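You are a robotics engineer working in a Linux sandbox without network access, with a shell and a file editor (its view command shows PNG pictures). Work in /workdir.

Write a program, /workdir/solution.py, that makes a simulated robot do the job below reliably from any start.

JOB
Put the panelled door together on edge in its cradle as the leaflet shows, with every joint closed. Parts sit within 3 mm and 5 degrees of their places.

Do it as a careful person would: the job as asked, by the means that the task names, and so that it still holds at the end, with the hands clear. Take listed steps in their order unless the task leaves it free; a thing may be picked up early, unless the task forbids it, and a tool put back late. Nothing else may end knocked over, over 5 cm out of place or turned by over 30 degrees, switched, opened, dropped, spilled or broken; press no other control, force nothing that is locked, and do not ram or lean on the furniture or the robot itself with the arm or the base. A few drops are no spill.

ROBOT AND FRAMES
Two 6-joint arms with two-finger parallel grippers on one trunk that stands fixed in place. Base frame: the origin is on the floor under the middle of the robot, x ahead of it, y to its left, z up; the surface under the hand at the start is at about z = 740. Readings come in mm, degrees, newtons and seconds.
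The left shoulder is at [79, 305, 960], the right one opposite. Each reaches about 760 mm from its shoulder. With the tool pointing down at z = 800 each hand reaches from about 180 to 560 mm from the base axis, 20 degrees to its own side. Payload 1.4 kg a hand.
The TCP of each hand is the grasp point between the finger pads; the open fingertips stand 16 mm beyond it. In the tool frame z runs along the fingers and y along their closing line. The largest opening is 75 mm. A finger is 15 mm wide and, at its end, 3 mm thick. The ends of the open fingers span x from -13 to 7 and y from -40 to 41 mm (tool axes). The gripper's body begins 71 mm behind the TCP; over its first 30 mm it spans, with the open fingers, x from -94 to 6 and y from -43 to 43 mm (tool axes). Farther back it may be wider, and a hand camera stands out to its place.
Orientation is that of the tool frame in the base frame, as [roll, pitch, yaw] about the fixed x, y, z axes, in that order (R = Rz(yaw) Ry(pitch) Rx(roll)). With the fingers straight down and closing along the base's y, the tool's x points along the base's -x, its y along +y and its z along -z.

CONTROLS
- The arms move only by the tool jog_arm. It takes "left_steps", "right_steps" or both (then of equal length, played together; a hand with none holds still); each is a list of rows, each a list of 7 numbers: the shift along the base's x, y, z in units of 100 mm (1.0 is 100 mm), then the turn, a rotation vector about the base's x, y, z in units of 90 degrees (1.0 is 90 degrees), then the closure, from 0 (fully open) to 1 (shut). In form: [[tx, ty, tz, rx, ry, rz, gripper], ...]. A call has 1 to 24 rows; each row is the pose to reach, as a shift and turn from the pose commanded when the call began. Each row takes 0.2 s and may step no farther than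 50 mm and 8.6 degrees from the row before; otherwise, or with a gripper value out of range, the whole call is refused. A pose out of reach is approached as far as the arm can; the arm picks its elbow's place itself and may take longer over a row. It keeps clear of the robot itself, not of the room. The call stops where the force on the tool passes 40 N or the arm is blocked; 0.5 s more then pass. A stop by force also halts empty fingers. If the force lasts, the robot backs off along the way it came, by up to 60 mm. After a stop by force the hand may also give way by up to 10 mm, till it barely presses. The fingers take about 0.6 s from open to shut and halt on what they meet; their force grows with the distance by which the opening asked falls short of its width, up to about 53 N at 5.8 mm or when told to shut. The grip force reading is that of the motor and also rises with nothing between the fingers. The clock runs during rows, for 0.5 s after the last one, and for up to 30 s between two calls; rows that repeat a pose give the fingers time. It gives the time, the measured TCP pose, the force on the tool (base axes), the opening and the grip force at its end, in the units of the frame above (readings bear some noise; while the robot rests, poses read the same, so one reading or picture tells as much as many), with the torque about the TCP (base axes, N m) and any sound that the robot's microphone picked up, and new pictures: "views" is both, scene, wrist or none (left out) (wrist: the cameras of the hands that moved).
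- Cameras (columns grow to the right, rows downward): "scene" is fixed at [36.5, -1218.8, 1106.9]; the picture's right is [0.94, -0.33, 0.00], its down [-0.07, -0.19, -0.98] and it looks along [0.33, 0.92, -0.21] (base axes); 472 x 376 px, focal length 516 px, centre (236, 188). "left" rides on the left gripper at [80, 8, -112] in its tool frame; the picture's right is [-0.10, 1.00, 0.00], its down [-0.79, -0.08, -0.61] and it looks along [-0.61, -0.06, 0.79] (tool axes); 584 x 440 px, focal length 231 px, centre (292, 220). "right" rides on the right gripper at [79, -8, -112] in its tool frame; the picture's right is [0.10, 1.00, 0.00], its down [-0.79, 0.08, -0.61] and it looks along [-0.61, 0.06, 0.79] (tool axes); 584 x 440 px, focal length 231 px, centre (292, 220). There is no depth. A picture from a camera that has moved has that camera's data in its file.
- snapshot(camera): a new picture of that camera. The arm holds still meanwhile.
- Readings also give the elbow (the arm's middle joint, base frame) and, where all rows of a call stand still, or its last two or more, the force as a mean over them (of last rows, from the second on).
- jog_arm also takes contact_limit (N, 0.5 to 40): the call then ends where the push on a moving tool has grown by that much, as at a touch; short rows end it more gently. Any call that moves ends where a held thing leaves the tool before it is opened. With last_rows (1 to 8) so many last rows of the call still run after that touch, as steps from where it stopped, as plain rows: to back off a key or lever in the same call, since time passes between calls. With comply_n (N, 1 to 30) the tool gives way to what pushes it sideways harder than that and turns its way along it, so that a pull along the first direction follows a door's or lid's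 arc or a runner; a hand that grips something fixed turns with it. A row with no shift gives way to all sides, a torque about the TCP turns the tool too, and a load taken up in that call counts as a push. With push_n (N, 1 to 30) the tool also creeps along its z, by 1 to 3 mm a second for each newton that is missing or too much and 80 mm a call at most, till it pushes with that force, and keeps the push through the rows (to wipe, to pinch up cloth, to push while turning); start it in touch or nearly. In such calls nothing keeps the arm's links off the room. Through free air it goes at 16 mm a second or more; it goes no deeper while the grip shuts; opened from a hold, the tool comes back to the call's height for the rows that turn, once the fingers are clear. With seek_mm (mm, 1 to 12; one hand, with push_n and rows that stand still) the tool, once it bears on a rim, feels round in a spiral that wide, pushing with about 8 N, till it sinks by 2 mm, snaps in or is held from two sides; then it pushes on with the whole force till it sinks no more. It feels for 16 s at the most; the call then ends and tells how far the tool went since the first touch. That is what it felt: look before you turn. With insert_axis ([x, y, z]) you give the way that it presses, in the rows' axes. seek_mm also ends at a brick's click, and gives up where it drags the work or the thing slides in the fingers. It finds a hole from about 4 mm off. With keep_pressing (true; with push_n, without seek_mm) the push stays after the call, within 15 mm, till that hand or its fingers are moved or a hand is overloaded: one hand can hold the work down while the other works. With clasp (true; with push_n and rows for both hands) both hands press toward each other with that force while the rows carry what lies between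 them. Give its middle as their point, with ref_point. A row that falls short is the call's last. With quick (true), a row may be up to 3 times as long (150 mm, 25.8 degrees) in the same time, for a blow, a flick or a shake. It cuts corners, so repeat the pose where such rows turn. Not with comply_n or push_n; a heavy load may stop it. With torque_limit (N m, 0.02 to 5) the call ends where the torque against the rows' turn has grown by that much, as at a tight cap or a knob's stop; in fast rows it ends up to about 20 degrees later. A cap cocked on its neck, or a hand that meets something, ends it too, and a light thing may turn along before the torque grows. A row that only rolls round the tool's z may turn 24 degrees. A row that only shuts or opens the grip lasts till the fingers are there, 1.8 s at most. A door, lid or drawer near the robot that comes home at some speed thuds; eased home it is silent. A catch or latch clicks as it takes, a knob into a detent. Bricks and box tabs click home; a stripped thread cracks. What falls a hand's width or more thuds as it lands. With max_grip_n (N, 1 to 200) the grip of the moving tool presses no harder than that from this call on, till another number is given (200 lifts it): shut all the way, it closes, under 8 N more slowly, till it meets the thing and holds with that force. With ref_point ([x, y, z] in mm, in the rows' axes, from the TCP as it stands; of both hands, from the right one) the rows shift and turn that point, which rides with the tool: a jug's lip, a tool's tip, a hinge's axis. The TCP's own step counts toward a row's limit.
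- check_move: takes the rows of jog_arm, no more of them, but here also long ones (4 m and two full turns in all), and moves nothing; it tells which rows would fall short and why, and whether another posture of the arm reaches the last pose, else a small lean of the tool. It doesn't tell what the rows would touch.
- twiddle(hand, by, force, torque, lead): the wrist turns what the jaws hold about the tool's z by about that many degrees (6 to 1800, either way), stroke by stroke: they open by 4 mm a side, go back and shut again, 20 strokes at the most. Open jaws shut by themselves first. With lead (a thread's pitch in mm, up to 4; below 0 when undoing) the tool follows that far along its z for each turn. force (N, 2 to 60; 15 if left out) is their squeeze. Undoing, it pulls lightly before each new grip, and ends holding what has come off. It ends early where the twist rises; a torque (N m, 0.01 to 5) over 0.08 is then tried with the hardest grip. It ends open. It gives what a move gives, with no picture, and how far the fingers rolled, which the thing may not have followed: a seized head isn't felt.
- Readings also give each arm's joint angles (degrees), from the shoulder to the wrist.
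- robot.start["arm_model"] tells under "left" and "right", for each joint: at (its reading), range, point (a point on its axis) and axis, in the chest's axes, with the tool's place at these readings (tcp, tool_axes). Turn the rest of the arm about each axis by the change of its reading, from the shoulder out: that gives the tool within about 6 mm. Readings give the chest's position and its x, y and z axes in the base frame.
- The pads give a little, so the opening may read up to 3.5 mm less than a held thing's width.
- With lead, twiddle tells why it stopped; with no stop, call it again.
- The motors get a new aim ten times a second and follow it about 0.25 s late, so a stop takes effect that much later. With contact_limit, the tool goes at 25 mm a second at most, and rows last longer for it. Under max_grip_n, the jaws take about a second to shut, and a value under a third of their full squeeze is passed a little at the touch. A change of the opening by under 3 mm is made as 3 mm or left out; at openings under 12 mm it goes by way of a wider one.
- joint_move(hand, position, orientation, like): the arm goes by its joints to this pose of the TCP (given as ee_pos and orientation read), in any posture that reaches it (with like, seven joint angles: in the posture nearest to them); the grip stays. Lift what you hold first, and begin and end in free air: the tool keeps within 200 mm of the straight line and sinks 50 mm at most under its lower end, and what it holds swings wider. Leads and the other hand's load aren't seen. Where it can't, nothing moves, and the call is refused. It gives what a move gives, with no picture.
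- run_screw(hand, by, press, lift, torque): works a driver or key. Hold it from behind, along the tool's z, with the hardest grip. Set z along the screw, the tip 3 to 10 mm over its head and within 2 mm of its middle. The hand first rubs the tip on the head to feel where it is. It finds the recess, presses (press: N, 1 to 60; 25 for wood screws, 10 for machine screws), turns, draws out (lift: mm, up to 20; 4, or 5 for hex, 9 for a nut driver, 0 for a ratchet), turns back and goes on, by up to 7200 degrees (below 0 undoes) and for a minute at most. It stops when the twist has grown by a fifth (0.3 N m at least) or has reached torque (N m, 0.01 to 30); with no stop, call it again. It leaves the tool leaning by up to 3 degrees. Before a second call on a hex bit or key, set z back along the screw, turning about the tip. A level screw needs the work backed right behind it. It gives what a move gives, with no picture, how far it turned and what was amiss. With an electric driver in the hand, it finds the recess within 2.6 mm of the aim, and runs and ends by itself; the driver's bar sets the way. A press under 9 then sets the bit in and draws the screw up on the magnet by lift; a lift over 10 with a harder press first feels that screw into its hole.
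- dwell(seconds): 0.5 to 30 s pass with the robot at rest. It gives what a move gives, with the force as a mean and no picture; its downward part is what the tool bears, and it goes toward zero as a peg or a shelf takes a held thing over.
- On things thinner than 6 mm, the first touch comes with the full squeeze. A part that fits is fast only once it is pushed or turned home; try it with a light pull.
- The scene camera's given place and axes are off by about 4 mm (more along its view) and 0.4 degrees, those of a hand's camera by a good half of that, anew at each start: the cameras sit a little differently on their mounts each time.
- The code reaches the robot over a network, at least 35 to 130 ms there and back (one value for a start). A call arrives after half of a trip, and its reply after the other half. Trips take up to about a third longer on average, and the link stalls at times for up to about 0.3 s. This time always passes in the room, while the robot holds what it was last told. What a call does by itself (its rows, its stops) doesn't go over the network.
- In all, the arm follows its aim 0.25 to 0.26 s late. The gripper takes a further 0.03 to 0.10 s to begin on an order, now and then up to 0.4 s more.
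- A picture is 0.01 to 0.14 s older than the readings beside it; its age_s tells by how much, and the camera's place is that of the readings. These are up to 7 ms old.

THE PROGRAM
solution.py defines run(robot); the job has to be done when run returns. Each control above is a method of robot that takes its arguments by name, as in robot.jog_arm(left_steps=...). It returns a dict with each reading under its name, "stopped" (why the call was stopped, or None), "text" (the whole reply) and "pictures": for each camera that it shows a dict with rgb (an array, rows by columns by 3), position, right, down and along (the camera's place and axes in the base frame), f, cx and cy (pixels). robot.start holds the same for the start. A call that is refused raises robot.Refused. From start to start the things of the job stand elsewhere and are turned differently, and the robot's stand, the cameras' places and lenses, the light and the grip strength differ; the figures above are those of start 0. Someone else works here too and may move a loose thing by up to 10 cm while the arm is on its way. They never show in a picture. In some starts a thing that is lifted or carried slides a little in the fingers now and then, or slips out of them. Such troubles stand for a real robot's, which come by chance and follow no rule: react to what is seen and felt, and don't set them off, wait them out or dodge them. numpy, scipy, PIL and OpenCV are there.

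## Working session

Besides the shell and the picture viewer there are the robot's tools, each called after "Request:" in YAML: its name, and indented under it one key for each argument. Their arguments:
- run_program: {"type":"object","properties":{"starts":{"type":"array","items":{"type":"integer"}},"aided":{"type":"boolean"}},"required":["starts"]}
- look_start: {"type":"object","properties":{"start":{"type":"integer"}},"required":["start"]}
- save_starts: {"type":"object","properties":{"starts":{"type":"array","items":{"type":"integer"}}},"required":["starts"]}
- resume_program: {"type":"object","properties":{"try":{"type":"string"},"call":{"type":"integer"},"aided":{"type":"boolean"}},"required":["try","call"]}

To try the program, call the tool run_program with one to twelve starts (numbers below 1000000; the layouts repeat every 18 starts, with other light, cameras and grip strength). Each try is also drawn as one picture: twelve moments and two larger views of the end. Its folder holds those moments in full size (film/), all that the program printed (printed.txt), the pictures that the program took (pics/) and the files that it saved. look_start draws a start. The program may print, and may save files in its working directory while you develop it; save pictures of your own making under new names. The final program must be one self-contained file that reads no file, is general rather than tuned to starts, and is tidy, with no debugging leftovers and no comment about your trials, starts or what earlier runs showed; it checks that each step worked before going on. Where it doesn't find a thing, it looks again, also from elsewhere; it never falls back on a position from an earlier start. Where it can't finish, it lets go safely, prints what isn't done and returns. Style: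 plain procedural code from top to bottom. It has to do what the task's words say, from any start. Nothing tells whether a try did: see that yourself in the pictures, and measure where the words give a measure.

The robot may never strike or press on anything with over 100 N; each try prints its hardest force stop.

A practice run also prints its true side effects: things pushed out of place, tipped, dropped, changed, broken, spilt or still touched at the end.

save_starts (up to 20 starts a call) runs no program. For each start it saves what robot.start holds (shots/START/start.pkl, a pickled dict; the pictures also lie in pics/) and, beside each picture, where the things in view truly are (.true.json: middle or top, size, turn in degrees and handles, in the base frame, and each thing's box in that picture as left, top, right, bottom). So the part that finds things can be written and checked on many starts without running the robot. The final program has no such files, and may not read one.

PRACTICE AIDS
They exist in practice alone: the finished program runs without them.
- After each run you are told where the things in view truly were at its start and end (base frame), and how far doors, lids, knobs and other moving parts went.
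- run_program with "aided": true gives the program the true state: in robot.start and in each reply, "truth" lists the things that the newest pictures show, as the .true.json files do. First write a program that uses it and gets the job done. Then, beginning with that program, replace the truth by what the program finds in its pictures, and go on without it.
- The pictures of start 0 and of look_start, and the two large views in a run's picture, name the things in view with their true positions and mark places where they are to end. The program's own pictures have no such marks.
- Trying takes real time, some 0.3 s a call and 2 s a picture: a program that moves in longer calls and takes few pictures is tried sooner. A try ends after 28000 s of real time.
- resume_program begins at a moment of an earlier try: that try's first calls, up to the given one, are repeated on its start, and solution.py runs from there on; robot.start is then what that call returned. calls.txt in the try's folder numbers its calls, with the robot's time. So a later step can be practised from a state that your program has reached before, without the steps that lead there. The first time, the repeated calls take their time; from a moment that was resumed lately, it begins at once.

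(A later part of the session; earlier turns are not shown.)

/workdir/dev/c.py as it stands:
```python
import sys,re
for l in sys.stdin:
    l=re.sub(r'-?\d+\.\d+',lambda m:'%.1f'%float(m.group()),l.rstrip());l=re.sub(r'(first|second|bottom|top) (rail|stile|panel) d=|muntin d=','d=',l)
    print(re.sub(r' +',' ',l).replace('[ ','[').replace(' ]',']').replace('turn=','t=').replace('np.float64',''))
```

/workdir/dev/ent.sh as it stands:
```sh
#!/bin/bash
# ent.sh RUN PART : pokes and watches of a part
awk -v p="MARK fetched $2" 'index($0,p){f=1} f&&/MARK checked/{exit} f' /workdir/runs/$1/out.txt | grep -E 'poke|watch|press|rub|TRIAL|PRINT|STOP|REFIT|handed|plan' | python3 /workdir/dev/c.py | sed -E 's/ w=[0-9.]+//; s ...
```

```bash
cd /workdir; dev/ent.sh 036_start61 "first panel" | cut -c1-170 | head -70
```

```text
[467] MARK handed t=817.0 cpu=59 real=678 checks=259
[473] poke [0. 0. 0. 2.5 0. 0.]  d=3.8 7.7 148.4 t=4.2 -2.0 0.5 F=7 5 3 m 2.7,8.1,144.7 | 1.0,8.6,152.1 tips 2.3,-1.1 1.6,-0.3 1.6,-0.3
[476] poke [-1.9 -8. 0. 0.8 2. -0.5]  d=1.3 -3.9 147.2 t=2.1 0.4 0.2 F=7 4 3 m 0.2,-3.6,145.4 | -0.5,-3.2,149.0 tips 1.7,-0.7 1.3,-0.2 1.3,-0.2
[479] press [-0. 0. -2.5] [479] rub [-1.5 -0. -0.] -50.0  d=-7.2 -0.9 146.2 t=1.9 0.6 1.2 F=-10 -7 0 m -10.1,-2.9,144.6 | -6.6,0.1,147.8 tips -1.6,-1.0 3.9,2.0 0.7,-0.1
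[482] poke [-1.7 -4.6 0. 1.2 1.6 -0.7]  d=-2.8 -0.9 146.7 t=2.0 0.7 -0.0 F=1 2 2 m -5.1,-2.2,144.9 | -3.1,-0.1,148.5 tips 0.3,-0.9 2.2,1.3 0.9,-0.0
[485] press [0. -0. -2.5] [485] rub [1.5 0. 0.] -50.0  d=0.8 -1.9 147.2 t=2.8 -0.2 0.4 F=8 5 3 m -1.2,-1.7,144.7 | 0.4,-0.6,149.6 tips 0.1,-1.3 2.4,-0.1 0.9,-0.4
[488] press [0. -0. -2.5] [488] rub [2. 0. 0.] -50.0  d=-1.6 -0.1 147.0 t=2.5 0.0 0.8 F=8 5 3 m -3.0,-0.9,144.8 | -0.1,1.1,149.2 tips -2.1,-1.3 2.1,0.8 -0.3,-0.3
[491] press [0. -0. -2.5] [491] rub [2.5 0. 0.] -50.0  d=8.6 -1.0 147.6 t=3.2 -1.6 -1.3 F=9 6 2 m 10.2,-0.6,144.7 | 12.8,0.0,150.4 tips -3.1,-1.1 -2.8,-0.3 -2.1,-0.3
[494] poke [0.3 -4. 0. 1.4 1.2 -0.7]  d=-5.0 0.2 146.0 t=1.7 0.9 0.3 F=1 1 2 m -6.2,0.1,144.5 | -5.4,0.7,147.5 tips 0.1,-0.5 1.4,0.2 0.5,-0.2
[497] press [0. -0. -2.5] [497] rub [1.5 0. 0.] -50.0  d=5.9 -1.7 142.0 t=2.7 -0.4 -1.0 F=9 6 1 m 2.9,-1.0,139.7 | 8.0,0.3,144.4 tips -1.2,-2.1 2.1,-0.7 0.0,-0.3
[500] poke [2.4 -4.4 0. 1.7 0.8 -0.7]  d=-0.2 2.4 147.3 t=2.7 -0.1 0.2 F=4 3 2 m -0.0,2.5,145.0 | -0.1,2.4,149.7 tips -0.3,-0.1 -0.0,-0.1 0.0,-0.1
[503] press [0. -0. -2.5] [503] rub [1.5 0. 0.] -50.0  d=6.0 -1.6 141.7 t=3.0 -0.4 -0.8 F=9 5 1 m 3.2,-0.9,139.1 | 7.6,-0.2,144.3 tips -0.9,-1.4 2.2,-0.6 0.1,-0.2
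[506] poke [2.4 -4.4 0. 1.7 0.8 -0.9]  d=2.9 2.8 147.7 t=3.0 -0.7 -0.1 F=5 4 3 m 1.6,2.9,145.1 | 1.7,2.8,150.4 tips 1.3,-0.0 1.2,0.0 1.1,0.0
[509] press [-0. 0. -2.5] [509] rub [-1.5 -0. -0.] -50.0  d=-6.5 0.6 146.2 t=2.2 0.5 1.1 F=-10 -6 1 m -6.9,1.3,144.2 | -5.4,1.4,148.1 tips -2.1,-0.9 1.4,-0.7 -0.4,-0.1
[512] poke [2.4 -6.9 0. 1.5 1. -0.9]  d=1.9 -2.8 147.1 t=2.5 -0.2 -0.0 F=4 3 3 m 1.1,-2.6,144.9 | 1.0,-2.1,149.3 tips 0.9,-0.8 0.8,-0.2 0.7,-0.2
[515] press [-0. 0. -2.5] [515] rub [-1.5 -0. -0.] -50.0  d=-6.3 -1.7 145.8 t=1.8 0.6 0.9 F=-10 -7 1 m -7.3,-2.5,144.2 | -4.9,-0.9,147.4 tips -2.2,-0.8 1.8,0.8 -0.4,-0.1
[517] TRIAL first panel False
[518] press [0. 0. 0.]  d=-5.0 -0.5 146.3 t=0.3 0.2 0.2 F=-1 -1 -3 m -4.8,-0.5,146.0 | -5.1,-0.5,146.5 tips 0.0,0.0 0.0,0.0 0.0,0.0
[519] press [0. 0. 3.]  d=0.7 -0.4 159.7 t=1.2 -1.1 -0.8 F=-0 -1 -5 m -1.0,-0.2,158.7 | 3.0,0.2,160.7 tips -1.6,-0.6 0.9,-0.1 -0.5,-0.1
 d=-1.4 -0.8 171.3 t=-0.2 -0.0 0.4 F=1 1 1 m -2.0,-0.7,171.4 | 0.4,-0.1,171.1 tips -2.2,-0.7 0.9,-0.1 -0.6,-0.2
[526] poke [0. 0. 0. 2.5 0. 0.]  d=1.2 4.0 147.3 t=3.3 -1.1 0.6 F=2 2 2 m 0.1,2.8,144.4 | 1.3,3.0,150.2 tips -0.7,0.9 1.6,1.3 0.4,0.2
[529] press [-0. 0. -2.5] [529] rub [-1.5 -0. -0.] -50.0  d=-3.3 1.9 146.0 t=2.3 0.2 1.0 F=-10 -7 1 m -2.7,2.9,144.0 | -2.2,2.7,148.0 tips -2.0,-0.8 0.2,-0.9 -0.7,-0.1
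[532] press [0. -0. -2.5] [532] rub [2. 0. 0.] -50.0  d=6.2 -2.4 141.4 t=3.0 -0.4 -0.6 F=9 6 2 m 3.3,-1.0,138.8 | 8.1,0.6,144.0 tips -1.4,-3.0 2.4,-1.3 -0.3,-0.4
[535] poke [-0.7 -2.9 0. 1.7 1.1 -0.6]  d=-1.1 4.1 147.0 t=2.9 0.1 0.3 F=3 3 3 m -1.4,4.4,144.5 | -2.1,5.2,149.5 tips 0.8,-1.2 0.5,-0.2 0.6,-0.2
[538] poke [1. -7.7 0. 1.2 1. -0.9]  d=5.1 -3.2 147.3 t=2.7 -0.6 -0.4 F=5 3 3 m 3.0,-2.9,144.9 | 3.1,-2.1,149.6 tips 2.3,-1.2 1.7,-0.2 1.6,-0.2
[541] press [-0. 0. -2.5] [541] rub [-1.5 -0. -0.] -50.0  d=-1.9 -1.6 146.4 t=2.2 0.1 0.8 F=-10 -7 1 m -7.6,-2.6,144.4 | -3.3,-0.7,148.3 tips 0.7,-1.0 6.5,1.0 2.4,-0.2
[544] poke [-0.5 -6.5 0. 1.2 1.2 -0.7]  d=2.9 -1.8 147.0 t=2.5 -0.3 -0.2 F=4 3 3 m 1.8,-1.6,144.8 | 2.0,-0.9,149.2 tips 1.1,-1.0 0.9,-0.2 0.9,-0.2
[547] press [-0. 0. -2.5] [547] rub [-1.5 -0. -0.] -50.0  d=-3.0 -0.4 146.7 t=2.3 0.4 0.7 F=-9 -6 1 m -8.1,-1.4,144.6 | -2.9,0.7,148.7 tips -0.7,-1.1 5.6,1.1 1.6,-0.2
[550] poke [-2. -5.2 0. 1.1 1.5 -0.5]  d=1.6 -1.3 147.2 t=2.5 -0.0 -0.1 F=4 3 3 m 0.4,-1.0,144.9 | 0.6,-0.5,149.4 tips 1.1,-0.9 1.1,-0.2 1.0,-0.2
[553] press [-0. 0. -2.5] [553] rub [-1.5 -0. -0.] -50.0  d=-2.9 -0.3 146.7 t=2.4 0.2 0.8 F=-10 -7 1 m -5.8,-1.6,144.6 | -4.3,0.3,148.8 tips 0.7,-0.6 3.7,1.4 1.9,-0.0
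[556] press [0. -0. -2.5] [556] rub [2. 0. 0.] -50.0  d=2.0 -1.4 147.5 t=3.0 0.1 0.1 F=8 5 3 m -2.2,-2.0,144.8 | -0.0,-0.5,150.1 tips 1.9,-1.0 4.3,0.6 2.8,-0.2
[559] press [0. -0. -2.5] [559] rub [2.5 0. 0.] -50.0  d=1.0 -0.2 147.5 t=3.0 0.1 0.4 F=8 5 3 m -3.3,-1.3,144.8 | -1.1,0.6,150.1 tips 1.8,-0.9 4.6,1.1 2.5,-0.1
[562] press [0. -0. -2.5] [562] rub [3. 0. 0.] -50.0  d=5.7 0.7 141.8 t=3.1 -0.5 -0.2 F=9 6 2 m 2.2,0.0,139.1 | 7.3,1.3,144.4 tips -1.5,-0.7 3.3,0.7 0.1,-0.0
[565] poke [-2.4 -5.2 0. 1.1 1.5 -0.5]  d=-0.6 1.4 147.3 t=2.6 0.2 0.1 F=5 4 3 m -1.4,1.7,145.0 | -1.6,2.3,149.6 tips 0.9,-0.9 0.8,-0.2 0.8,-0.2
[568] press [0. -0. -2.5] [568] rub [1.5 0. 0.] -50.0  d=3.5 -0.9 147.5 t=3.2 -0.5 -0.2 F=8 5 3 m 1.0,0.1,144.7 | 1.5,-0.2,150.3 tips 2.1,-0.8 2.4,-1.0 2.0,-0.3
[571] press [-0. 0. -2.5] [571] rub [-2. -0. -0.] -50.0  d=-6.2 2.9 146.3 t=2.3 0.2 1.3 F=-10 -7 1 m -9.6,2.7,144.2 | -8.2,2.9,148.3 tips 0.9,-0.0 4.5,0.3 1.4,-0.2
[574] poke [-2.4 -5.2 0. 1.1 1.5 -0.5]  d=-1.0 -1.9 146.8 t=2.1 0.7 0.2 F=4 3 3 m -3.7,-3.8,144.9 | -1.9,-1.4,148.6 tips 0.7,-0.5 2.9,1.9 1.4,0.2
[577] press [0. -0. -2.5] [577] rub [1.5 0. 0.] -50.0  d=3.6 -2.8 147.8 t=3.2 -0.3 -0.2 F=9 5 3 m -1.6,-3.1,145.0 | 0.7,-2.2,150.5 tips 3.0,-0.7 5.0,0.4 3.2,-0.2
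[580] press [0. -0. -2.5] [580] rub [2. 0. 0.] -50.0  d=-0.7 -0.2 147.4 t=2.7 0.3 0.4 F=8 5 3 m 0.4,-0.1,145.0 | -0.0,-0.0,149.8 tips -1.0,-0.2 -0.7,0.0 -0.7,0.0
[583] press [-0. 0. -2.5] [583] rub [-2.5 -0. -0.] -50.0  d=-6.3 2.0 146.4 t=2.4 0.4 1.4 F=-10 -7 1 m -9.4,1.1,144.4 | -6.7,2.2,148.5 tips -0.9,-0.3 4.4,0.9 1.1,-0.0
[585] TRIAL first panel False
[586] press [0. 0. 0.]  d=-2.5 0.4 145.1 t=-0.1 0.5 0.0 F=-3 -3 -4 m -2.5,0.4,145.2 | -2.5,0.4,145.0 tips 0.0,0.0 0.0,0.0 0.0,0.0
[587] press [0. 0. 3.]  d=5.4 3.6 166.4 t=1.7 -2.0 -0.4 F=-2 -2 -4 m 4.0,3.5,164.9 | 7.0,3.9,167.9 tips -1.2,-0.3 1.1,0.2 -0.0,0.0
 d=-2.4 -1.5 168.2 t=-0.4 0.5 0.5 F=1 1 1 m -2.9,-1.7,168.5 | -1.7,-1.2,167.8 tips -1.2,-0.3 0.9,0.3 0.1,0.0
[594] poke [0. 0. 0. 2.5 0. 0.]  d=3.5 4.6 148.0 t=4.0 -1.8 0.3 F=4 3 3 m 4.3,4.6,144.5 | 4.7,3.2,151.5 tips -1.5,1.2 -0.5,0.1 -0.5,0.1
[597] press [-0. 0. -2.5] [597] rub [-1.5 -0. -0.] -50.0  d=-2.6 0.6 146.2 t=2.4 0.1 0.4 F=-9 -6 1 m -0.5,1.5,144.1 | -0.9,1.0,148.4 tips -2.0,-0.4 -1.7,-0.8 -1.0,-0.1
[600] press [0. -0. -2.5] [600] rub [2. 0. 0.] -50.0  d=6.5 -1.7 141.4 t=3.2 -0.5 -0.9 F=9 6 2 m 3.9,-1.1,138.6 | 8.6,-0.4,144.2 tips -1.3,-1.3 1.8,-0.5 -0.3,-0.1
[603] poke [-4.5 -3.9 0. 1. 1.8 -0.3]  d=-2.9 1.6 143.5 t=2.2 0.5 0.1 F=4 4 2 m -3.9,1.6,141.6 | -3.1,0.4,145.3 tips 0.1,1.1 1.0,0.0 0.6,0.1
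[606] press [0. -0. -2.5] [606] rub [1.5 0. 0.] -50.0  d=0.0 -1.1 141.8 t=3.3 0.3 0.2 F=8 5 3 m -4.0,-0.2,138.9 | -4.4,-0.4,144.6 tips 4.2,-0.8 4.2,-0.8 3.4,-0.2
[609] press [0. -0. -2.5] [609] rub [2. 0. 0.] -50.0  d=-0.5 -0.3 141.7 t=3.4 0.4 0.5 F=8 4 3 m -4.4,0.2,138.7 | -3.7,0.4,144.7 tips 2.8,-0.7 4.4,-0.3 3.0,-0.1
[612] press [0. -0. -2.5] [612] rub [2.5 0. 0.] -50.0  d=-0.4 0.5 141.6 t=3.5 0.1 0.3 F=8 5 2 m -4.0,0.9,138.5 | -3.5,1.1,144.7 tips 2.8,-0.7 3.8,-0.2 2.9,-0.1
[615] press [0. -0. -2.5] [615] rub [3. 0. 0.] -50.0  d=0.1 1.3 141.6 t=3.6 0.1 0.3 F=8 5 2 m -4.0,1.7,138.5 | -2.6,1.9,144.7 tips 2.5,-0.7 4.4,-0.3 2.9,-0.1
[618] poke [-1.1 -4.9 0. 1.3 1.3 -0.4]  d=2.7 0.7 147.5 t=2.9 -0.6 0.1 F=4 3 3 m 1.1,0.7,144.9 | -0.0,0.9,150.0 tips 2.6,-0.3 1.7,0.0 1.6,0.0
[621] press [-0. 0. -2.5] [621] rub [-1.5 -0. -0.] -50.0  d=-2.0 0.5 146.7 t=2.4 0.1 0.3 F=-9 -7 2 m -2.9,0.5,144.6 | -3.0,1.1,148.8 tips 0.7,-0.7 1.1,0.0 1.2,0.0
[624] press [0. -0. -2.5] [624] rub [2. 0. 0.] -50.0  d=11.6 -2.5 147.3 t=3.7 -1.9 -1.2 F=9 6 3 m 11.0,-2.4,144.1 | 15.4,-2.2,150.5 tips -2.7,-0.3 -0.4,0.0 -1.7,-0.0
[627] poke [-1.3 -5.3 0. 1.1 1.6 -0.4]  d=-2.6 0.8 146.6 t=2.2 0.5 0.3 F=2 3 3 m -2.1,0.9,144.7 | -2.4,0.9,148.5 tips -0.4,-0.1 -0.3,-0.0 -0.2,-0.0
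[630] press [0. -0. -2.5] [630] rub [1.5 0. 0.] -50.0  d=4.7 -1.0 147.6 t=3.4 -0.9 -0.4 F=8 6 3 m 1.6,-0.4,144.6 | 3.3,-0.5,150.6 tips 1.7,-0.5 2.7,-0.5 2.1,-0.1
[633] press [-0. 0. -2.5] [633] rub [-2. -0. -0.] -50.0  d=-4.3 2.7 146.3 t=2.6 -0.3 0.8 F=-9 -6 1 m -7.1,2.2,144.0 | -3.9,2.8,148.6 tips -1.1,-0.2 3.5,0.5 0.6,-0.1
[636] poke [-1.1 -5.7 0. 1.3 1.3 -0.4]  d=2.4 -2.4 147.2 t=2.7 -0.1 -0.2 F=4 3 3 m 2.0,-2.3,144.8 | 2.5,-2.0,149.6 tips 0.1,-0.4 0.3,-0.0 0.4,-0.0
[639] press [-0. 0. -2.5] [639] rub [-1.5 -0. -0.] -50.0  d=-3.5 -1.8 146.5 t=2.4 0.3 0.5 F=-10 -7 1 m -2.5,-1.7,144.4 | -2.3,-1.4,148.6 tips -1.7,-0.4 -0.6,-0.0 -0.5,-0.
[642] press [0. -0. -2.5] [642] rub [2. 0. 0.] -50.0  d=2.2 -3.6 147.3 t=3.0 0.0 -0.3 F=8 4 3 m -5.8,-5.1,144.7 | -1.9,-3.7,149.9 tips 4.4,0.1 7.7,1.6 3.4,0.3
[645] poke [-1.6 -5.7 0. 1.1 1.4 -0.4]  d=-2.0 -0.4 146.5 t=2.2 0.2 0.2 F=2 2 2 m -3.8,-1.9,144.6 | -2.6,-0.4,148.5 tips 0.4,-0.0 2.0,1.6 0.8,0.2
[648] press [0. -0. -2.5] [648] rub [1.5 0. 0.] -50.0  d=5.0 -1.8 147.9 t=3.3 -0.6 -0.3 F=8 5 3 m -3.0,-3.5,145.0 | 1.0,-1.8,150.8 tips 4.3,-0.1 7.8,1.8 4.6,0.1
[651] press [0. -0. -2.5] [651] rub [2. 0. 0.] -50.0  d=-0.5 0.6 147.4 t=3.2 -0.0 0.1 F=8 5 3 m -6.6,-0.0,144.6 | -2.4,0.1,150.2 tips 1.8,0.3 6.1,0.7 1.9,0.1
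[654] poke [1. -4.5 0. 1.4 1.2 -0.7]  d=-0.4 0.1 146.5 t=2.3 0.3 0.0 F=2 2 3 m -1.5,-0.7,144.5 | -0.2,0.1,148.5 tips -0.3,-0.1 1.1,0.8 0.3,0.1
[657] press [0. -0. -2.5] [657] rub [1.5 0. 0.] -50.0  d=5.5 -1.1 147.7 t=3.4 -0.9 -0.3 F=8 6 3 m 1.0,-0.7,144.7 | 2.9,-0.8,150.6 tips 2.9,-0.3 4.3,-0.3 3.0,-0.1
[660] press [-0. 0. -2.5] [660] rub [-2. -0. -0.] -50.0  d=-4.7 2.7 146.2 t=2.5 -0.1 0.9 F=-10 -6 1 m -6.3,1.8,144.0 | -4.1,2.7,148.4 tips -1.4,-0.0 2.3,1.0 0.3,0.1
[663] press [0. -0. -2.5] [663] rub [2.5 0. 0.] -50.0  d=6.3 -2.4 141.3 t=3.3 -0.4 -0.9 F=9 6 1 m 4.0,-1.2,138.5 | 7.2,-0.2,144.2 tips -0.2,-2.3 1.5,-1.1 -0.0,-0.1
[665] TRIAL first panel False
[666] press [0. 0. 0.]  d=7.5 -3.7 156.5 t=0.4 -0.2 -0.4 F=-10 -8 -2 m 7.1,-3.7,156.1 | 7.8,-3.7,156.9 tips 0.0,0.0 0.0,0.0 0.0,0.0
```

```bash
cd /workdir; dev/ent.sh 036_start59 "top stile" | cut -c1-170 | head -24; echo;  dev/ent.sh 036_start56 "top stile" | cut -c1-170 | head -32
```

```text
[594] poke [0. 0. 0. -0. 0. 0.]  d=1.1 -0.9 19.0 t=0.0 -0.7 -0.1 F=7 -1 4 m -0.7,-0.5,19.0 | -0.4,0.0,18.9 tips 2.0,-0.4 1.8,-0.6 1.2,-1.0
[597] press [0. 0. -5.]  d=1.7 0.4 18.5 t=-1.0 -0.6 0.1 F=-7 1 3 m 1.3,-0.5,16.3 | 1.8,1.4,20.7 tips 0.1,0.9 1.6,-0.8 0.2,-0.9
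[600] press [0. 0. -5.]  d=3.6 -0.7 17.3 t=-0.7 -0.4 0.1 F=-7 1 2 m 0.9,-1.1,15.8 | 2.3,0.2,18.7 tips 2.5,0.4 3.2,-1.1 1.5,-0.9
[603] press [0. 0. -5.]  d=2.7 -0.6 16.8 t=-0.8 -0.4 0.4 F=-7 1 2 m 0.6,-1.2,15.0 | 3.3,0.0,18.6 tips 1.2,0.6 1.5,-0.2 0.3,-0.6
[606] press [0. 0. -5.]  d=2.2 -1.6 13.9 t=-1.6 0.1 -0.0 F=-5 1 1 m 0.1,-1.6,10.5 | 1.8,-0.9,17.2 tips 2.2,-0.1 1.8,-0.5 0.4,-0.7
[609] poke [0.5 0.3 0. -0. 0.7 0.1]  d=1.9 1.6 18.9 t=0.1 -0.3 -0.1 F=7 -1 4 m -0.1,1.9,19.1 | 0.5,2.1,18.7 tips 2.3,-0.2 1.7,-0.1 1.1,-0.5
[612] press [0. 0. -5.]  d=2.9 1.4 18.1 t=-0.2 -0.7 0.3 F=-6 1 2 m 0.3,1.1,17.6 | 2.1,2.2,18.6 tips 2.0,0.3 1.4,0.7 1.3,-0.8
[615] press [0. 0. -5.]  d=3.1 0.9 18.1 t=-0.2 -0.8 0.1 F=-7 1 2 m 0.4,0.7,17.6 | 1.9,1.7,18.5 tips 2.6,0.2 1.9,0.2 1.4,-0.9
[618] press [0. 0. -5.]  d=3.1 0.9 14.4 t=1.6 0.0 0.0 F=-7 0 0 m 0.3,0.9,17.8 | 0.9,0.5,11.0 tips 2.8,0.0 1.5,0.9 2.3,0.5
[621] press [0. 0. -5.]  d=3.7 0.9 12.6 t=2.6 0.1 0.1 F=-8 -0 1 m 0.3,0.3,18.1 | 1.1,0.2,7.1 tips 3.2,0.5 2.3,1.3 2.9,0.8
[624] poke [0.3 -1.7 0. -0.1 0.9 0.2]  d=4.0 0.9 17.8 t=0.4 -0.2 0.1 F=7 -0 4 m 1.8,0.5,18.6 | 1.7,0.2,16.9 tips 2.0,0.4 2.2,-0.3 2.5,0.7
[627] press [0. 0. -5.]  d=2.1 1.2 17.6 t=-0.0 -0.9 0.1 F=-6 0 2 m 1.3,-0.3,17.5 | 1.0,0.7,17.6 tips 0.6,1.4 1.2,0.1 1.3,0.5
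[630] press [0. 0. -5.]  d=3.4 0.7 17.4 t=-0.6 -0.3 0.2 F=-7 1 2 m 1.4,-0.3,16.1 | 2.5,1.0,18.7 tips 1.7,1.0 2.5,-0.2 1.2,-0.3
[633] press [0. 0. -5.]  d=3.9 -0.1 17.3 t=-1.0 -0.6 0.1 F=-6 1 3 m 0.8,-0.6,15.1 | 2.0,0.2,19.4 tips 3.0,0.6 3.6,-0.6 2.2,-0.3
[636] press [0. 0. -5.]  d=2.5 -1.1 14.4 t=-1.5 -0.1 -0.1 F=-7 0 1 m -0.5,-1.5,11.2 | 0.2,-1.7,17.7 tips 3.1,0.4 2.9,-0.2 2.2,0.6
[639] poke [-0.6 -1.9 0. -0.3 1. 0.2]  d=1.4 -2.0 19.1 t=-0.0 0.3 0.1 F=7 -1 5 m -1.2,-2.0,19.0 | -0.3,-1.6,19.1 tips 2.4,-0.1 2.1,-0.1 1.8,-0.5
[642] press [0. 0. -5.]  d=2.5 1.1 12.6 t=2.2 -0.3 -0.1 F=-7 -1 2 m 1.1,-0.2,17.3 | 0.4,0.2,7.8 tips 1.7,1.2 1.6,1.4 1.9,1.0
[645] press [0. 0. -5.]  d=4.3 1.1 5.2 t=1.1 -0.3 -0.3 F=-7 -1 -2 m 2.2,0.6,7.6 | 0.5,0.4,2.9 tips 2.7,0.5 3.1,1.1 3.1,0.8
[647] TRIAL top stile True
[648] press [0. 0. 0.]  d=5.6 3.2 23.8 t=1.0 -0.1 -0.3 F=-8 -1 -5 m 6.1,3.1,26.0 | 5.0,3.2,21.7 tips 0.0,0.0 0.0,0.0 0.0,0.0
 d=4.2 1.6 35.0 t=0.7 0.5 0.3 F=9 0 0 m -0.7,0.9,36.5 | 1.2,0.3,33.4 tips 4.2,0.7 2.9,1.4 3.8,1.4
[653] poke [0. 0. 0. -0. 0. 0.]  d=1.4 2.1 17.0 t=0.5 -0.8 -0.2 F=7 -1 2 m -0.3,2.0,18.2 | -0.5,1.4,15.8 tips 2.1,0.2 0.8,1.3 1.4,0.8
[656] press [0. 0. -5.]  d=1.7 1.9 15.2 t=1.4 -0.5 0.1 F=-6 -1 1 m -0.9,1.3,18.2 | -0.5,1.1,12.2 tips 2.3,0.5 1.1,1.5 2.4,0.7
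[659] press [0. 0. -5.]  d=2.0 1.5 15.2 t=1.2 -0.4 -0.0 F=-6 -1 1 m -0.7,1.0,17.8 | -0.5,0.9,12.5 tips 2.8,0.5 1.5,1.5 2.5,0.7

[695] poke [0. 0. 0. -0. 0. 0.]  d=-0.1 -3.0 19.1 t=0.1 -0.6 -0.4 F=4 -2 2 m 0.8,-3.3,19.2 | -1.1,-2.6,19.0 tips -0.0,0.3 -0.2,0.2 0.1,-0.5
[698] poke [0.1 2.9 0. -0.1 0.6 0.4]  d=2.2 2.8 18.8 t=-0.2 -0.3 0.3 F=3 -2 1 m 1.1,2.5,18.3 | 2.8,3.1,19.2 tips 0.5,0.3 0.5,0.2 0.0,-0.3
[701] poke [-1.8 0.1 0. 0.1 0.9 0.1]  d=2.6 1.8 19.3 t=0.1 -0.0 0.2 F=6 -1 4 m 0.5,2.0,19.5 | 1.8,2.2,19.1 tips 1.6,-0.2 1.3,0.2 1.3,-0.4
[704] press [0. 0. -5.]  d=1.6 -0.5 17.4 t=-0.1 -0.2 0.3 F=-7 2 2 m 0.4,-0.9,17.1 | 1.6,0.1,17.7 tips 0.6,0.3 0.8,0.5 0.6,-0.6
[707] press [0. 0. -5.]  d=3.4 -0.0 1.4 t=0.1 0.5 0.2 F=-8 2 -4 m 2.1,-0.7,1.6 | 1.5,-0.4,1.2 tips 1.0,0.6 2.0,0.9 2.4,0.4
[709] TRIAL top stile True
[710] press [0. 0. 0.]  d=3.8 -0.9 29.3 t=-0.2 0.0 -0.1 F=-8 3 -4 m 4.0,-0.9,29.0 | 3.5,-0.9,29.7 tips 0.0,0.0 0.0,0.0 0.0,0.0
 d=-0.1 -2.1 39.7 t=0.5 -0.3 -0.2 F=5 -2 2 m -0.4,-2.4,40.6 | -0.7,-1.7,38.7 tips 0.7,0.2 1.1,0.0 0.2,-0.4
[715] poke [0. 0. 0. -0. 0. 0.]  d=3.4 -1.4 18.1 t=-0.6 -0.8 -0.0 F=7 -2 4 m 1.1,-0.8,16.7 | 1.0,-0.8,19.4 tips 2.3,-0.6 2.0,-0.3 2.4,-0.6
[718] press [0. 0. -5.]  d=4.2 0.5 2.4 t=-0.1 0.3 -0.2 F=-8 2 -4 m 2.2,-0.3,2.2 | 1.7,-0.0,2.7 tips 2.3,0.7 2.6,0.8 2.2,0.5
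[720] TRIAL top stile True
[721] press [0. 0. -4.] [722] press [-0. -0. -12.] [723] press [0. 0. -2.]  d=2.8 -0.9 1.6 t=0.1 -0.6 -0.0 F=-6 3 -1 m 1.3,-0.8,1.8 | 1.3,-0.2,1.4 tips 1.6,-0.1 2.1,-0.3 
[726] press [-0. -0. -18.] [727] press [0. 0. -2.]  d=3.2 -1.0 1.4 t=0.1 -0.6 0.0 F=-8 2 -2 m 2.1,-0.7,1.6 | 1.9,-0.6,1.2 tips 1.0,-0.3 1.9,-0.2 1.3,-0.4
[730] press [-0. -0. -24.] [731] press [0. 0. -2.]  d=3.8 -1.3 1.2 t=0.1 -0.5 0.3 F=-4 2 1 m 1.7,-0.9,1.4 | 1.9,-0.6,1.1 tips 1.4,-0.4 2.1,-0.3 2.5,-0.7
[734] press [0. 0. 0.]  d=2.1 -0.6 30.4 t=0.3 -0.4 0.1 F=-8 2 -4 m 1.8,-0.6,31.0 | 2.3,-0.6,29.8 tips 0.0,0.0 0.0,0.0 0.0,0.0
[735] poke [0. 0. 0. -0. 0. 0.]  d=0.0 -0.6 13.8 t=1.3 -0.0 0.1 F=6 -3 3 m -0.7,-0.4,16.5 | 0.5,0.1,11.0 tips 0.5,-0.3 0.3,-0.3 -0.2,-0.7
[738] press [0. 0. -5.] [739] REFIT top stile 0.4>0.6 [0.6 0.3 7.1] [2.9 -0.7 0.1]
 d=4.9 -0.5 7.3 t=0.9 -0.9 0.2 F=-7 1 -4 m 1.0,-0.5,9.2 | 2.0,-0.2,5.5 tips 3.5,-0.0 4.0,0.1 3.3,-0.3
[740] TRIAL top stile True
[741] press [0. 0. -4.] [742] press [-0. -0. -12.] [743] press [0. 0. -2.] [744] REFIT top stile 0.0>0.7 [-0.3 -0. -5.4] [1.9 0. -0.4]
 d=4.7 -0.8 0.7 t=0.3 -0.9 -0.2 F=-6 2 0 m 4.0,-0.6,1.3 | 2.6,-1.0,0.2 tips 1.1,-0.2 1.5,0.2 1.7,0.2
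[746] press [-0. -0. -18.] [747] press [0. 0. -2.]  d=4.4 -1.1 0.9 t=0.3 -1.0 -0.0 F=-7 1 -1 m 3.1,-0.7,1.5 | 2.7,-1.0,0.3 tips 1.2,-0.4 1.6,-0.1 1.6,-0.0
[750] press [-0. -0. -24.] [751] press [0. 0. -2.]  d=3.5 -0.9 0.8 t=0.3 -1.4 -0.0 F=-2 -1 0 m 2.9,-0.9,1.4 | 2.8,-1.0,0.2 tips 0.7,0.0 0.5,0.2 0.7,0.1
[754] press [0. 0. 0.]  d=3.5 0.1 30.3 t=0.4 -0.3 -0.0 F=-9 1 -4 m 3.5,0.1,31.1 | 3.4,0.1,29.5 tips 0.0,0.0 0.0,0.0 0.0,0.0
[755] poke [0. 0. 0. -0. 0. 0.]  d=4.8 -1.8 19.2 t=-0.5 -1.3 -0.1 F=7 -1 4 m 2.9,-1.3,18.1 | 2.7,-1.6,20.3 tips 2.1,-0.4 2.2,-0.8 1.9,-0.2
[758] press [0. 0. -5.]  d=6.0 -0.1 3.0 t=0.2 -0.4 0.0 F=-7 2 -3 m 3.8,-1.2,3.5 | 3.3,-1.2,2.4 tips 2.2,1.0 3.1,1.4 2.7,1.1
[760] TRIAL top stile True
[761] press [0. 0. -4.] [762] press [-0. -0. -12.] [763] press [0. 0. -2.]  d=4.7 -1.5 0.9 t=0.2 -1.1 -0.0 F=-6 0 -1 m 3.5,-1.3,1.4 | 4.1,-1.6,0.5 tips 1.2,-0.2 1.8,-0.0 
[766] press [-0. -0. -18.] [767] press [0. 0. -2.]  d=3.8 -1.4 0.9 t=0.2 -1.4 -0.1 F=-7 0 -1 m 3.6,-1.2,1.3 | 3.2,-1.4,0.4 tips 0.4,-0.2 0.9,0.1 0.4,-0.1
[770] press [-0. -0. -24.] [771] press [0. 0. -2.]  d=5.4 -1.1 1.0 t=0.2 -1.3 0.0 F=6 -3 5 m 3.6,-1.3,1.3 | 3.7,-1.4,0.6 tips 1.7,0.2 2.2,0.6 1.8,0.4
[774] press [0. 0. 0.]  d=4.4 -0.1 30.6 t=0.5 -0.6 -0.1 F=-8 1 -4 m 4.6,-0.1,31.7 | 4.2,-0.1,29.6 tips 0.0,0.0 0.0,0.0 0.0,0.0
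[774] MARK PRINT Trying again: the top stile doesn't go in.
```

```bash
cd /workdir; dev/ent.sh 036_start80 "second panel" | cut -c1-150 | sed -n '1,7p;16,30p'; echo;  dev/ent.sh 036_start54 "first panel" | cut -c1-150 | head -20; echo; dev/ent.sh 036_start58 "second panel" | cut -c1-150 | head -12
```

```text
[497] poke [0. 0. 0. 2.5 0. 0.] [499] REFIT second panel 0.3>0.6 [0.4 0.5 2.6] [-1. -0.1 -0.3]
 d=-2.1 0.8 151.1 t=2.8 -0.4 -0.3 F=-0 1 2 m -2.1,0.9,148.7 | -1.5,0.6,153.5 tips -0.1,0.2 -0.3,0.1 -0.2,-0.0
[500] poke [1.8 -0.8 0. 2.2 0.4 0.3]  d=-0.5 -2.6 148.8 t=2.4 0.0 0.0 F=0 1 2 m 0.5,-1.7,146.7 | -0.2,-2.8,151.0 tips -0.3,0.2 -0.4,0.2 -1.0,-0.8
[503] press [-0. 0. -2.5] [503] rub [-1.5 -0. -0.] -50.0  d=-10.1 -4.2 136.0 t=1.1 2.5 0.1 F=-8 -4 -2 m -12.5,-4.1,135.1 | -10.6,-4.3,137.0 tips 0.4,0
[506] poke [1.6 1.5 0. 2.3 0.4 0.2]  d=0.1 0.1 149.0 t=2.5 -0.5 -0.2 F=0 1 2 m -1.1,0.3,146.9 | -0.1,-0.1,151.2 tips 0.4,0.2 0.4,0.2 1.1,-0.1
[509] press [0. -0. -2.5] [509] rub [1.5 0. 0.] -50.0  d=2.9 -5.4 141.7 t=2.0 -0.2 -0.8 F=8 4 0 m 4.7,-2.9,139.9 | 5.3,-4.3,143.5 tips -1.4,0.0 -1.7,-
[512] press [-0. 0. -2.5] [512] rub [-2. -0. -0.] -50.0  d=-5.4 -1.0 133.1 t=1.9 1.0 -0.3 F=-8 -4 -2 m 0.2,0.5,131.4 | -3.5,-0.9,134.7 tips -6.8,0.4 -
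[532] press [-0. 0. -2.5] [532] rub [-1.5 -0. -0.] -50.0  d=-1.7 -1.3 140.7 t=2.2 0.3 -0.1 F=-8 -4 -2 m -2.3,-1.4,138.8 | -1.6,-1.7,142.7 tips 0.3,0.3
[535] press [0. -0. -2.5] [535] rub [2. 0. 0.] 50.0  d=0.2 -5.2 122.3 t=1.7 1.1 -0.7 F=8 5 -1 m 0.4,-5.2,120.9 | 2.0,-5.3,123.8 tips -0.8,0.1 -1.2,0.1
[537] TRIAL second panel True
[538] press [0. 0. 0.]  d=2.3 -3.6 150.2 t=0.4 -0.2 0.1 F=-0 -0 -5 m 2.4,-3.6,149.8 | 2.2,-3.6,150.6 tips 0.0,0.0 0.0,0.0 0.0,0.0
 d=-3.0 3.4 163.9 t=-0.0 0.5 0.0 F=7 5 0 m -3.7,4.2,163.9 | -2.6,3.1,163.9 tips -0.3,0.1 -0.3,0.3 0.7,-0.8
[543] poke [0. 0. 0. 2.5 0. 0.]  d=-0.9 -0.4 151.9 t=2.7 -0.7 -0.2 F=0 1 2 m -1.2,0.2,149.5 | -0.3,-0.7,154.2 tips -0.4,0.4 -0.4,0.3 0.2,-0.5
[546] poke [0.8 0.3 0. 2.3 0.7 0.2]  d=1.1 1.7 148.8 t=2.6 -0.3 0.3 F=0 1 2 m 2.0,1.9,146.5 | 1.3,1.2,151.0 tips -0.5,0.3 -0.4,0.4 -0.6,-0.1
[549] press [-0. 0. -2.5] [549] rub [-1.5 -0. -0.] -50.0  d=-10.4 -2.6 137.2 t=1.2 2.6 0.5 F=-8 -3 -2 m -12.6,-2.3,136.2 | -11.0,-2.8,138.3 tips 0.2,0
[552] poke [-0.9 -1.3 0. 2.2 1.1 -0.1]  d=-1.6 -0.8 149.4 t=2.5 0.2 -0.1 F=-0 1 1 m -3.3,-0.4,147.2 | -1.8,-1.2,151.6 tips 0.3,0.3 0.3,0.4 1.6,-0.3
[555] poke [0.4 -0.9 0. 2.2 1. -0.1]  d=0.3 0.0 151.0 t=2.6 -0.0 0.1 F=-0 1 2 m -0.8,0.4,148.7 | 0.1,-0.4,153.2 tips 0.1,0.3 0.1,0.3 1.2,-0.4
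[558] poke [0.7 -0.9 0. 2.2 1. -0.1]  d=0.1 -0.9 150.7 t=2.5 0.2 -0.1 F=-0 1 2 m -0.7,-0.7,148.5 | 0.1,-1.3,152.9 tips 0.0,0.3 0.1,0.4 0.7,-0.1
[561] poke [1. -0.5 0. 2.2 0.9 -0.]  d=1.0 -0.7 148.6 t=2.5 0.3 -0.1 F=0 1 2 m 0.4,-0.7,146.5 | 0.9,-1.1,150.8 tips 0.1,0.3 0.1,0.4 0.5,0.1
[564] press [-0. 0. -2.5] [564] rub [-1.5 -0. -0.] -50.0  d=-9.2 -2.6 137.2 t=1.4 2.3 0.4 F=-8 -4 -2 m -13.0,-2.2,136.0 | -10.4,-2.9,138.4 tips 0.3,0.
[567] poke [0.7 0.1 0. 2.2 0.8 0.]  d=-0.3 -0.1 149.8 t=2.3 0.0 0.0 F=0 1 2 m -0.8,-0.0,147.8 | -0.5,-0.6,151.8 tips 0.1,0.4 0.2,0.5 0.5,-0.0
[569] TRIAL second panel False

[401] poke [0. 0. 0. -2.5 0. 0.]  d=4.5 2.6 147.4 t=-1.8 -1.0 -0.2 F=7 3 5 m 2.8,2.1,145.8 | 1.1,3.5,149.0 tips 1.9,0.4 3.2,-1.0 1.9,-0.4
[404] press [-0. -0. -2.5] [404] rub [-1.5 -0. -0.] 50.0  d=-9.7 -8.9 133.4 t=-4.6 2.4 -0.5 F=-9 -3 -6 m -10.7,-7.9,129.4 | -14.2,-7.4,137.4 tips 1.4,
[407] poke [-2. -2.8 0. -3.2 1. 0.2]  d=1.0 -0.7 147.1 t=-2.4 0.1 0.2 F=8 4 5 m 1.6,-0.0,145.0 | -0.6,0.4,149.2 tips -0.7,-0.7 1.7,-1.0 0.5,-0.5
[410] press [-0. -0. -2.5] [410] rub [-1.5 -0. -0.] 50.0  d=-4.8 -2.0 146.8 t=-2.9 0.8 -0.0 F=-9 -3 -3 m -1.5,-0.7,144.3 | -6.2,-0.9,149.3 tips -3.3,-
[413] press [0. 0. -2.5] [413] rub [2. 0. 0.] 50.0  d=2.8 -3.7 142.8 t=-3.1 -0.1 -0.4 F=8 4 5 m 0.4,-2.9,140.1 | 0.7,-2.3,145.5 tips 2.8,-0.8 1.7,-1.3
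[416] press [-0. -0. -2.5] [416] rub [-2.5 -0. -0.] -50.0  d=-3.5 -1.4 142.7 t=-3.1 0.6 -0.3 F=-9 -3 -3 m -1.2,-1.3,139.9 | -7.7,-0.0,145.4 tips -2.0,
[419] poke [-2.5 -3. 0. -3.2 0.9 0.]  d=-1.6 -2.0 147.4 t=-2.9 0.3 -0.1 F=8 4 5 m -0.9,-1.4,144.9 | -1.8,-1.4,149.9 tips -0.7,-0.6 0.2,-0.6 -0.0,-0.4
[422] press [0. 0. -2.5] [422] rub [1.5 0. 0.] 50.0  d=4.3 -14.3 128.9 t=-5.1 0.9 -1.2 F=10 3 3 m 9.5,-14.2,124.4 | 5.2,-13.5,133.4 tips -4.1,-0.3 -1.
[425] poke [-1.8 -2.3 0. -3.1 0.7 0.1]  d=0.1 1.4 147.3 t=-2.5 -0.1 0.3 F=8 4 5 m 0.4,1.5,145.1 | -0.7,2.0,149.5 tips -0.5,-0.2 1.0,-0.5 0.3,-0.3
[428] press [-0. -0. -2.5] [428] rub [-1.5 -0. -0.] 50.0  d=-6.2 -0.6 146.8 t=-2.8 0.8 0.1 F=-9 -3 -3 m -1.6,0.5,144.4 | -6.4,-0.0,149.2 tips -4.8,-1.
[431] press [0. 0. -2.5] [431] rub [2. 0. 0.] 50.0  d=2.5 -3.7 142.7 t=-3.1 0.1 -0.2 F=8 4 5 m 0.1,-3.2,140.0 | 0.6,-2.6,145.4 tips 2.5,-0.5 1.8,-1.0 
[434] press [-0. -0. -2.5] [434] rub [-2.5 -0. -0.] -50.0  d=-3.4 -1.0 142.7 t=-3.0 0.5 -0.2 F=-9 -3 -3 m -1.5,-1.3,140.0 | -6.8,-0.3,145.3 tips -1.7,
[437] poke [-1.7 -3. 0. -3. 0.8 0.]  d=-2.7 -3.6 142.7 t=-3.0 1.1 0.2 F=8 4 5 m -1.7,-4.5,140.1 | -5.5,-3.7,145.4 tips -1.2,0.8 3.0,0.2 0.9,-0.2
[440] press [0. 0. -2.5] [440] rub [1.5 0. 0.] -50.0  d=-1.3 -3.8 142.9 t=-3.0 0.8 -0.6 F=8 3 5 m -1.4,-5.2,140.2 | -7.0,-3.7,145.5 tips 0.7,1.3 5.2,-
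[443] poke [-1.1 -1.6 0. -2.9 0.5 -0.1]  d=1.7 2.3 147.4 t=-2.2 -0.3 0.0 F=8 4 4 m 0.2,2.2,145.5 | -1.2,2.8,149.3 tips 1.5,0.1 2.9,-0.4 1.6,-0.2
[446] press [-0. -0. -2.5] [446] rub [-1.5 -0. -0.] 50.0  d=-9.9 -8.0 133.9 t=-4.4 2.4 -0.4 F=-9 -4 -6 m -11.7,-7.7,130.1 | -13.6,-6.9,137.8 tips 2.1,
[449] poke [-0.6 -4.1 0. -3. 0.8 -0.2]  d=-1.7 -4.1 142.8 t=-2.9 0.9 -0.1 F=8 4 5 m -1.4,-4.7,140.3 | -5.2,-4.3,145.4 tips -0.2,0.6 3.4,0.3 1.3,-0.1
[452] press [0. 0. -2.5] [452] rub [1.5 0. 0.] -50.0  d=-1.6 -4.4 142.8 t=-2.9 0.9 -0.7 F=7 2 5 m -3.5,-6.0,140.2 | -6.8,-4.3,145.3 tips 2.5,1.5 4.7,-
[454] TRIAL first panel False
[455] press [0. 0. 0.]  d=-3.3 -2.6 150.9 t=-0.1 0.4 0.2 F=8 4 2 m -3.6,-2.6,150.7 | -3.1,-2.6,151.0 tips 0.0,0.0 0.0,0.0 0.0,0.0

[454] poke [0. 0. 0. 2.5 0. 0.] [456] REFIT second panel 0.5>0.7 [-0.3 0. -20.] [0. 0.2 -0.1]
 d=1.7 11.6 141.6 t=5.4 -1.4 1.5 F=3 1 6 m 2.5,12.2,136.9 | 0.4,10.5,146.3 tips 1.6,-0.5 -0.1,0.9 0.5,-0.3
[457] poke [-1.4 -8. 0. -0.4 1.4 -1.5]  d=-4.8 -7.8 144.4 t=-0.3 1.9 -1.3 F=6 4 3 m -9.2,-8.7,144.7 | -4.3,-7.8,144.1 tips 0.5,0.1 0.6,0.0 3.2,0.9
[460] poke [5.3 0.3 0. 2.4 -0.5 -0.2]  d=4.5 3.2 152.1 t=3.4 -1.4 0.1 F=5 4 5 m 0.6,1.3,149.1 | 3.5,2.3,155.1 tips 1.7,0.1 0.9,0.7 4.0,2.0
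[463] poke [4.3 -0.6 0. 1.9 0.2 -0.2]  d=2.6 1.7 151.9 t=2.8 -0.5 0.2 F=5 4 4 m -0.8,0.0,149.4 | 1.0,1.2,154.4 tips 1.7,-0.1 1.4,0.4 3.6,1.7
[466] poke [4.2 -1.2 0. 1.6 0.7 -0.2] [468] REFIT second panel 0.4>0.6 [-0.3 0. -5.4] [0. 0.3 0.1]
 d=1.4 0.7 146.5 t=2.4 0.4 0.6 F=6 3 4 m -1.5,-0.6,144.4 | -0.3,1.1,148.6 tips -0.4,-1.4 1.2,-0.5 3.4,1.3
[469] press [0. 0. -2.5] [469] rub [1.5 0. 0.] -50.0  d=-4.8 -2.1 146.4 t=2.4 0.5 0.3 F=6 4 4 m -4.2,-1.2,144.3 | -4.6,-2.0,148.5 tips 0.0,0.4 -0.5,-0
[472] press [0. 0. -2.5] [472] rub [2. 0. 0.] -50.0  d=4.3 -11.7 127.8 t=0.1 0.4 -1.4 F=8 4 1 m 5.2,-11.5,127.7 | 8.8,-11.7,127.9 tips -5.4,1.1 -3.2,-
[475] poke [4.2 -1.5 0. 1.6 0.7 -0.4]  d=1.5 2.0 146.3 t=2.4 0.5 0.5 F=6 4 4 m -0.0,1.0,144.3 | 1.4,1.7,148.4 tips -1.3,-1.1 -0.3,0.3 1.9,1.1
[478] press [0. 0. -2.5] [478] rub [1.5 0. 0.] -50.0  d=1.8 -4.8 142.9 t=2.1 -0.1 -0.4 F=7 3 3 m 3.9,-1.7,141.1 | 3.6,-4.2,144.7 tips 1.2,3.1 -1.5,-0.
[481] press [-0. -0. -2.5] [481] rub [-2. -0. -0.] -50.0  d=-6.5 -3.7 132.8 t=1.8 1.1 -0.8 F=-8 -3 -4 m -4.0,-0.5,131.2 | -5.0,-3.5,134.4 tips 2.5,2.0
```

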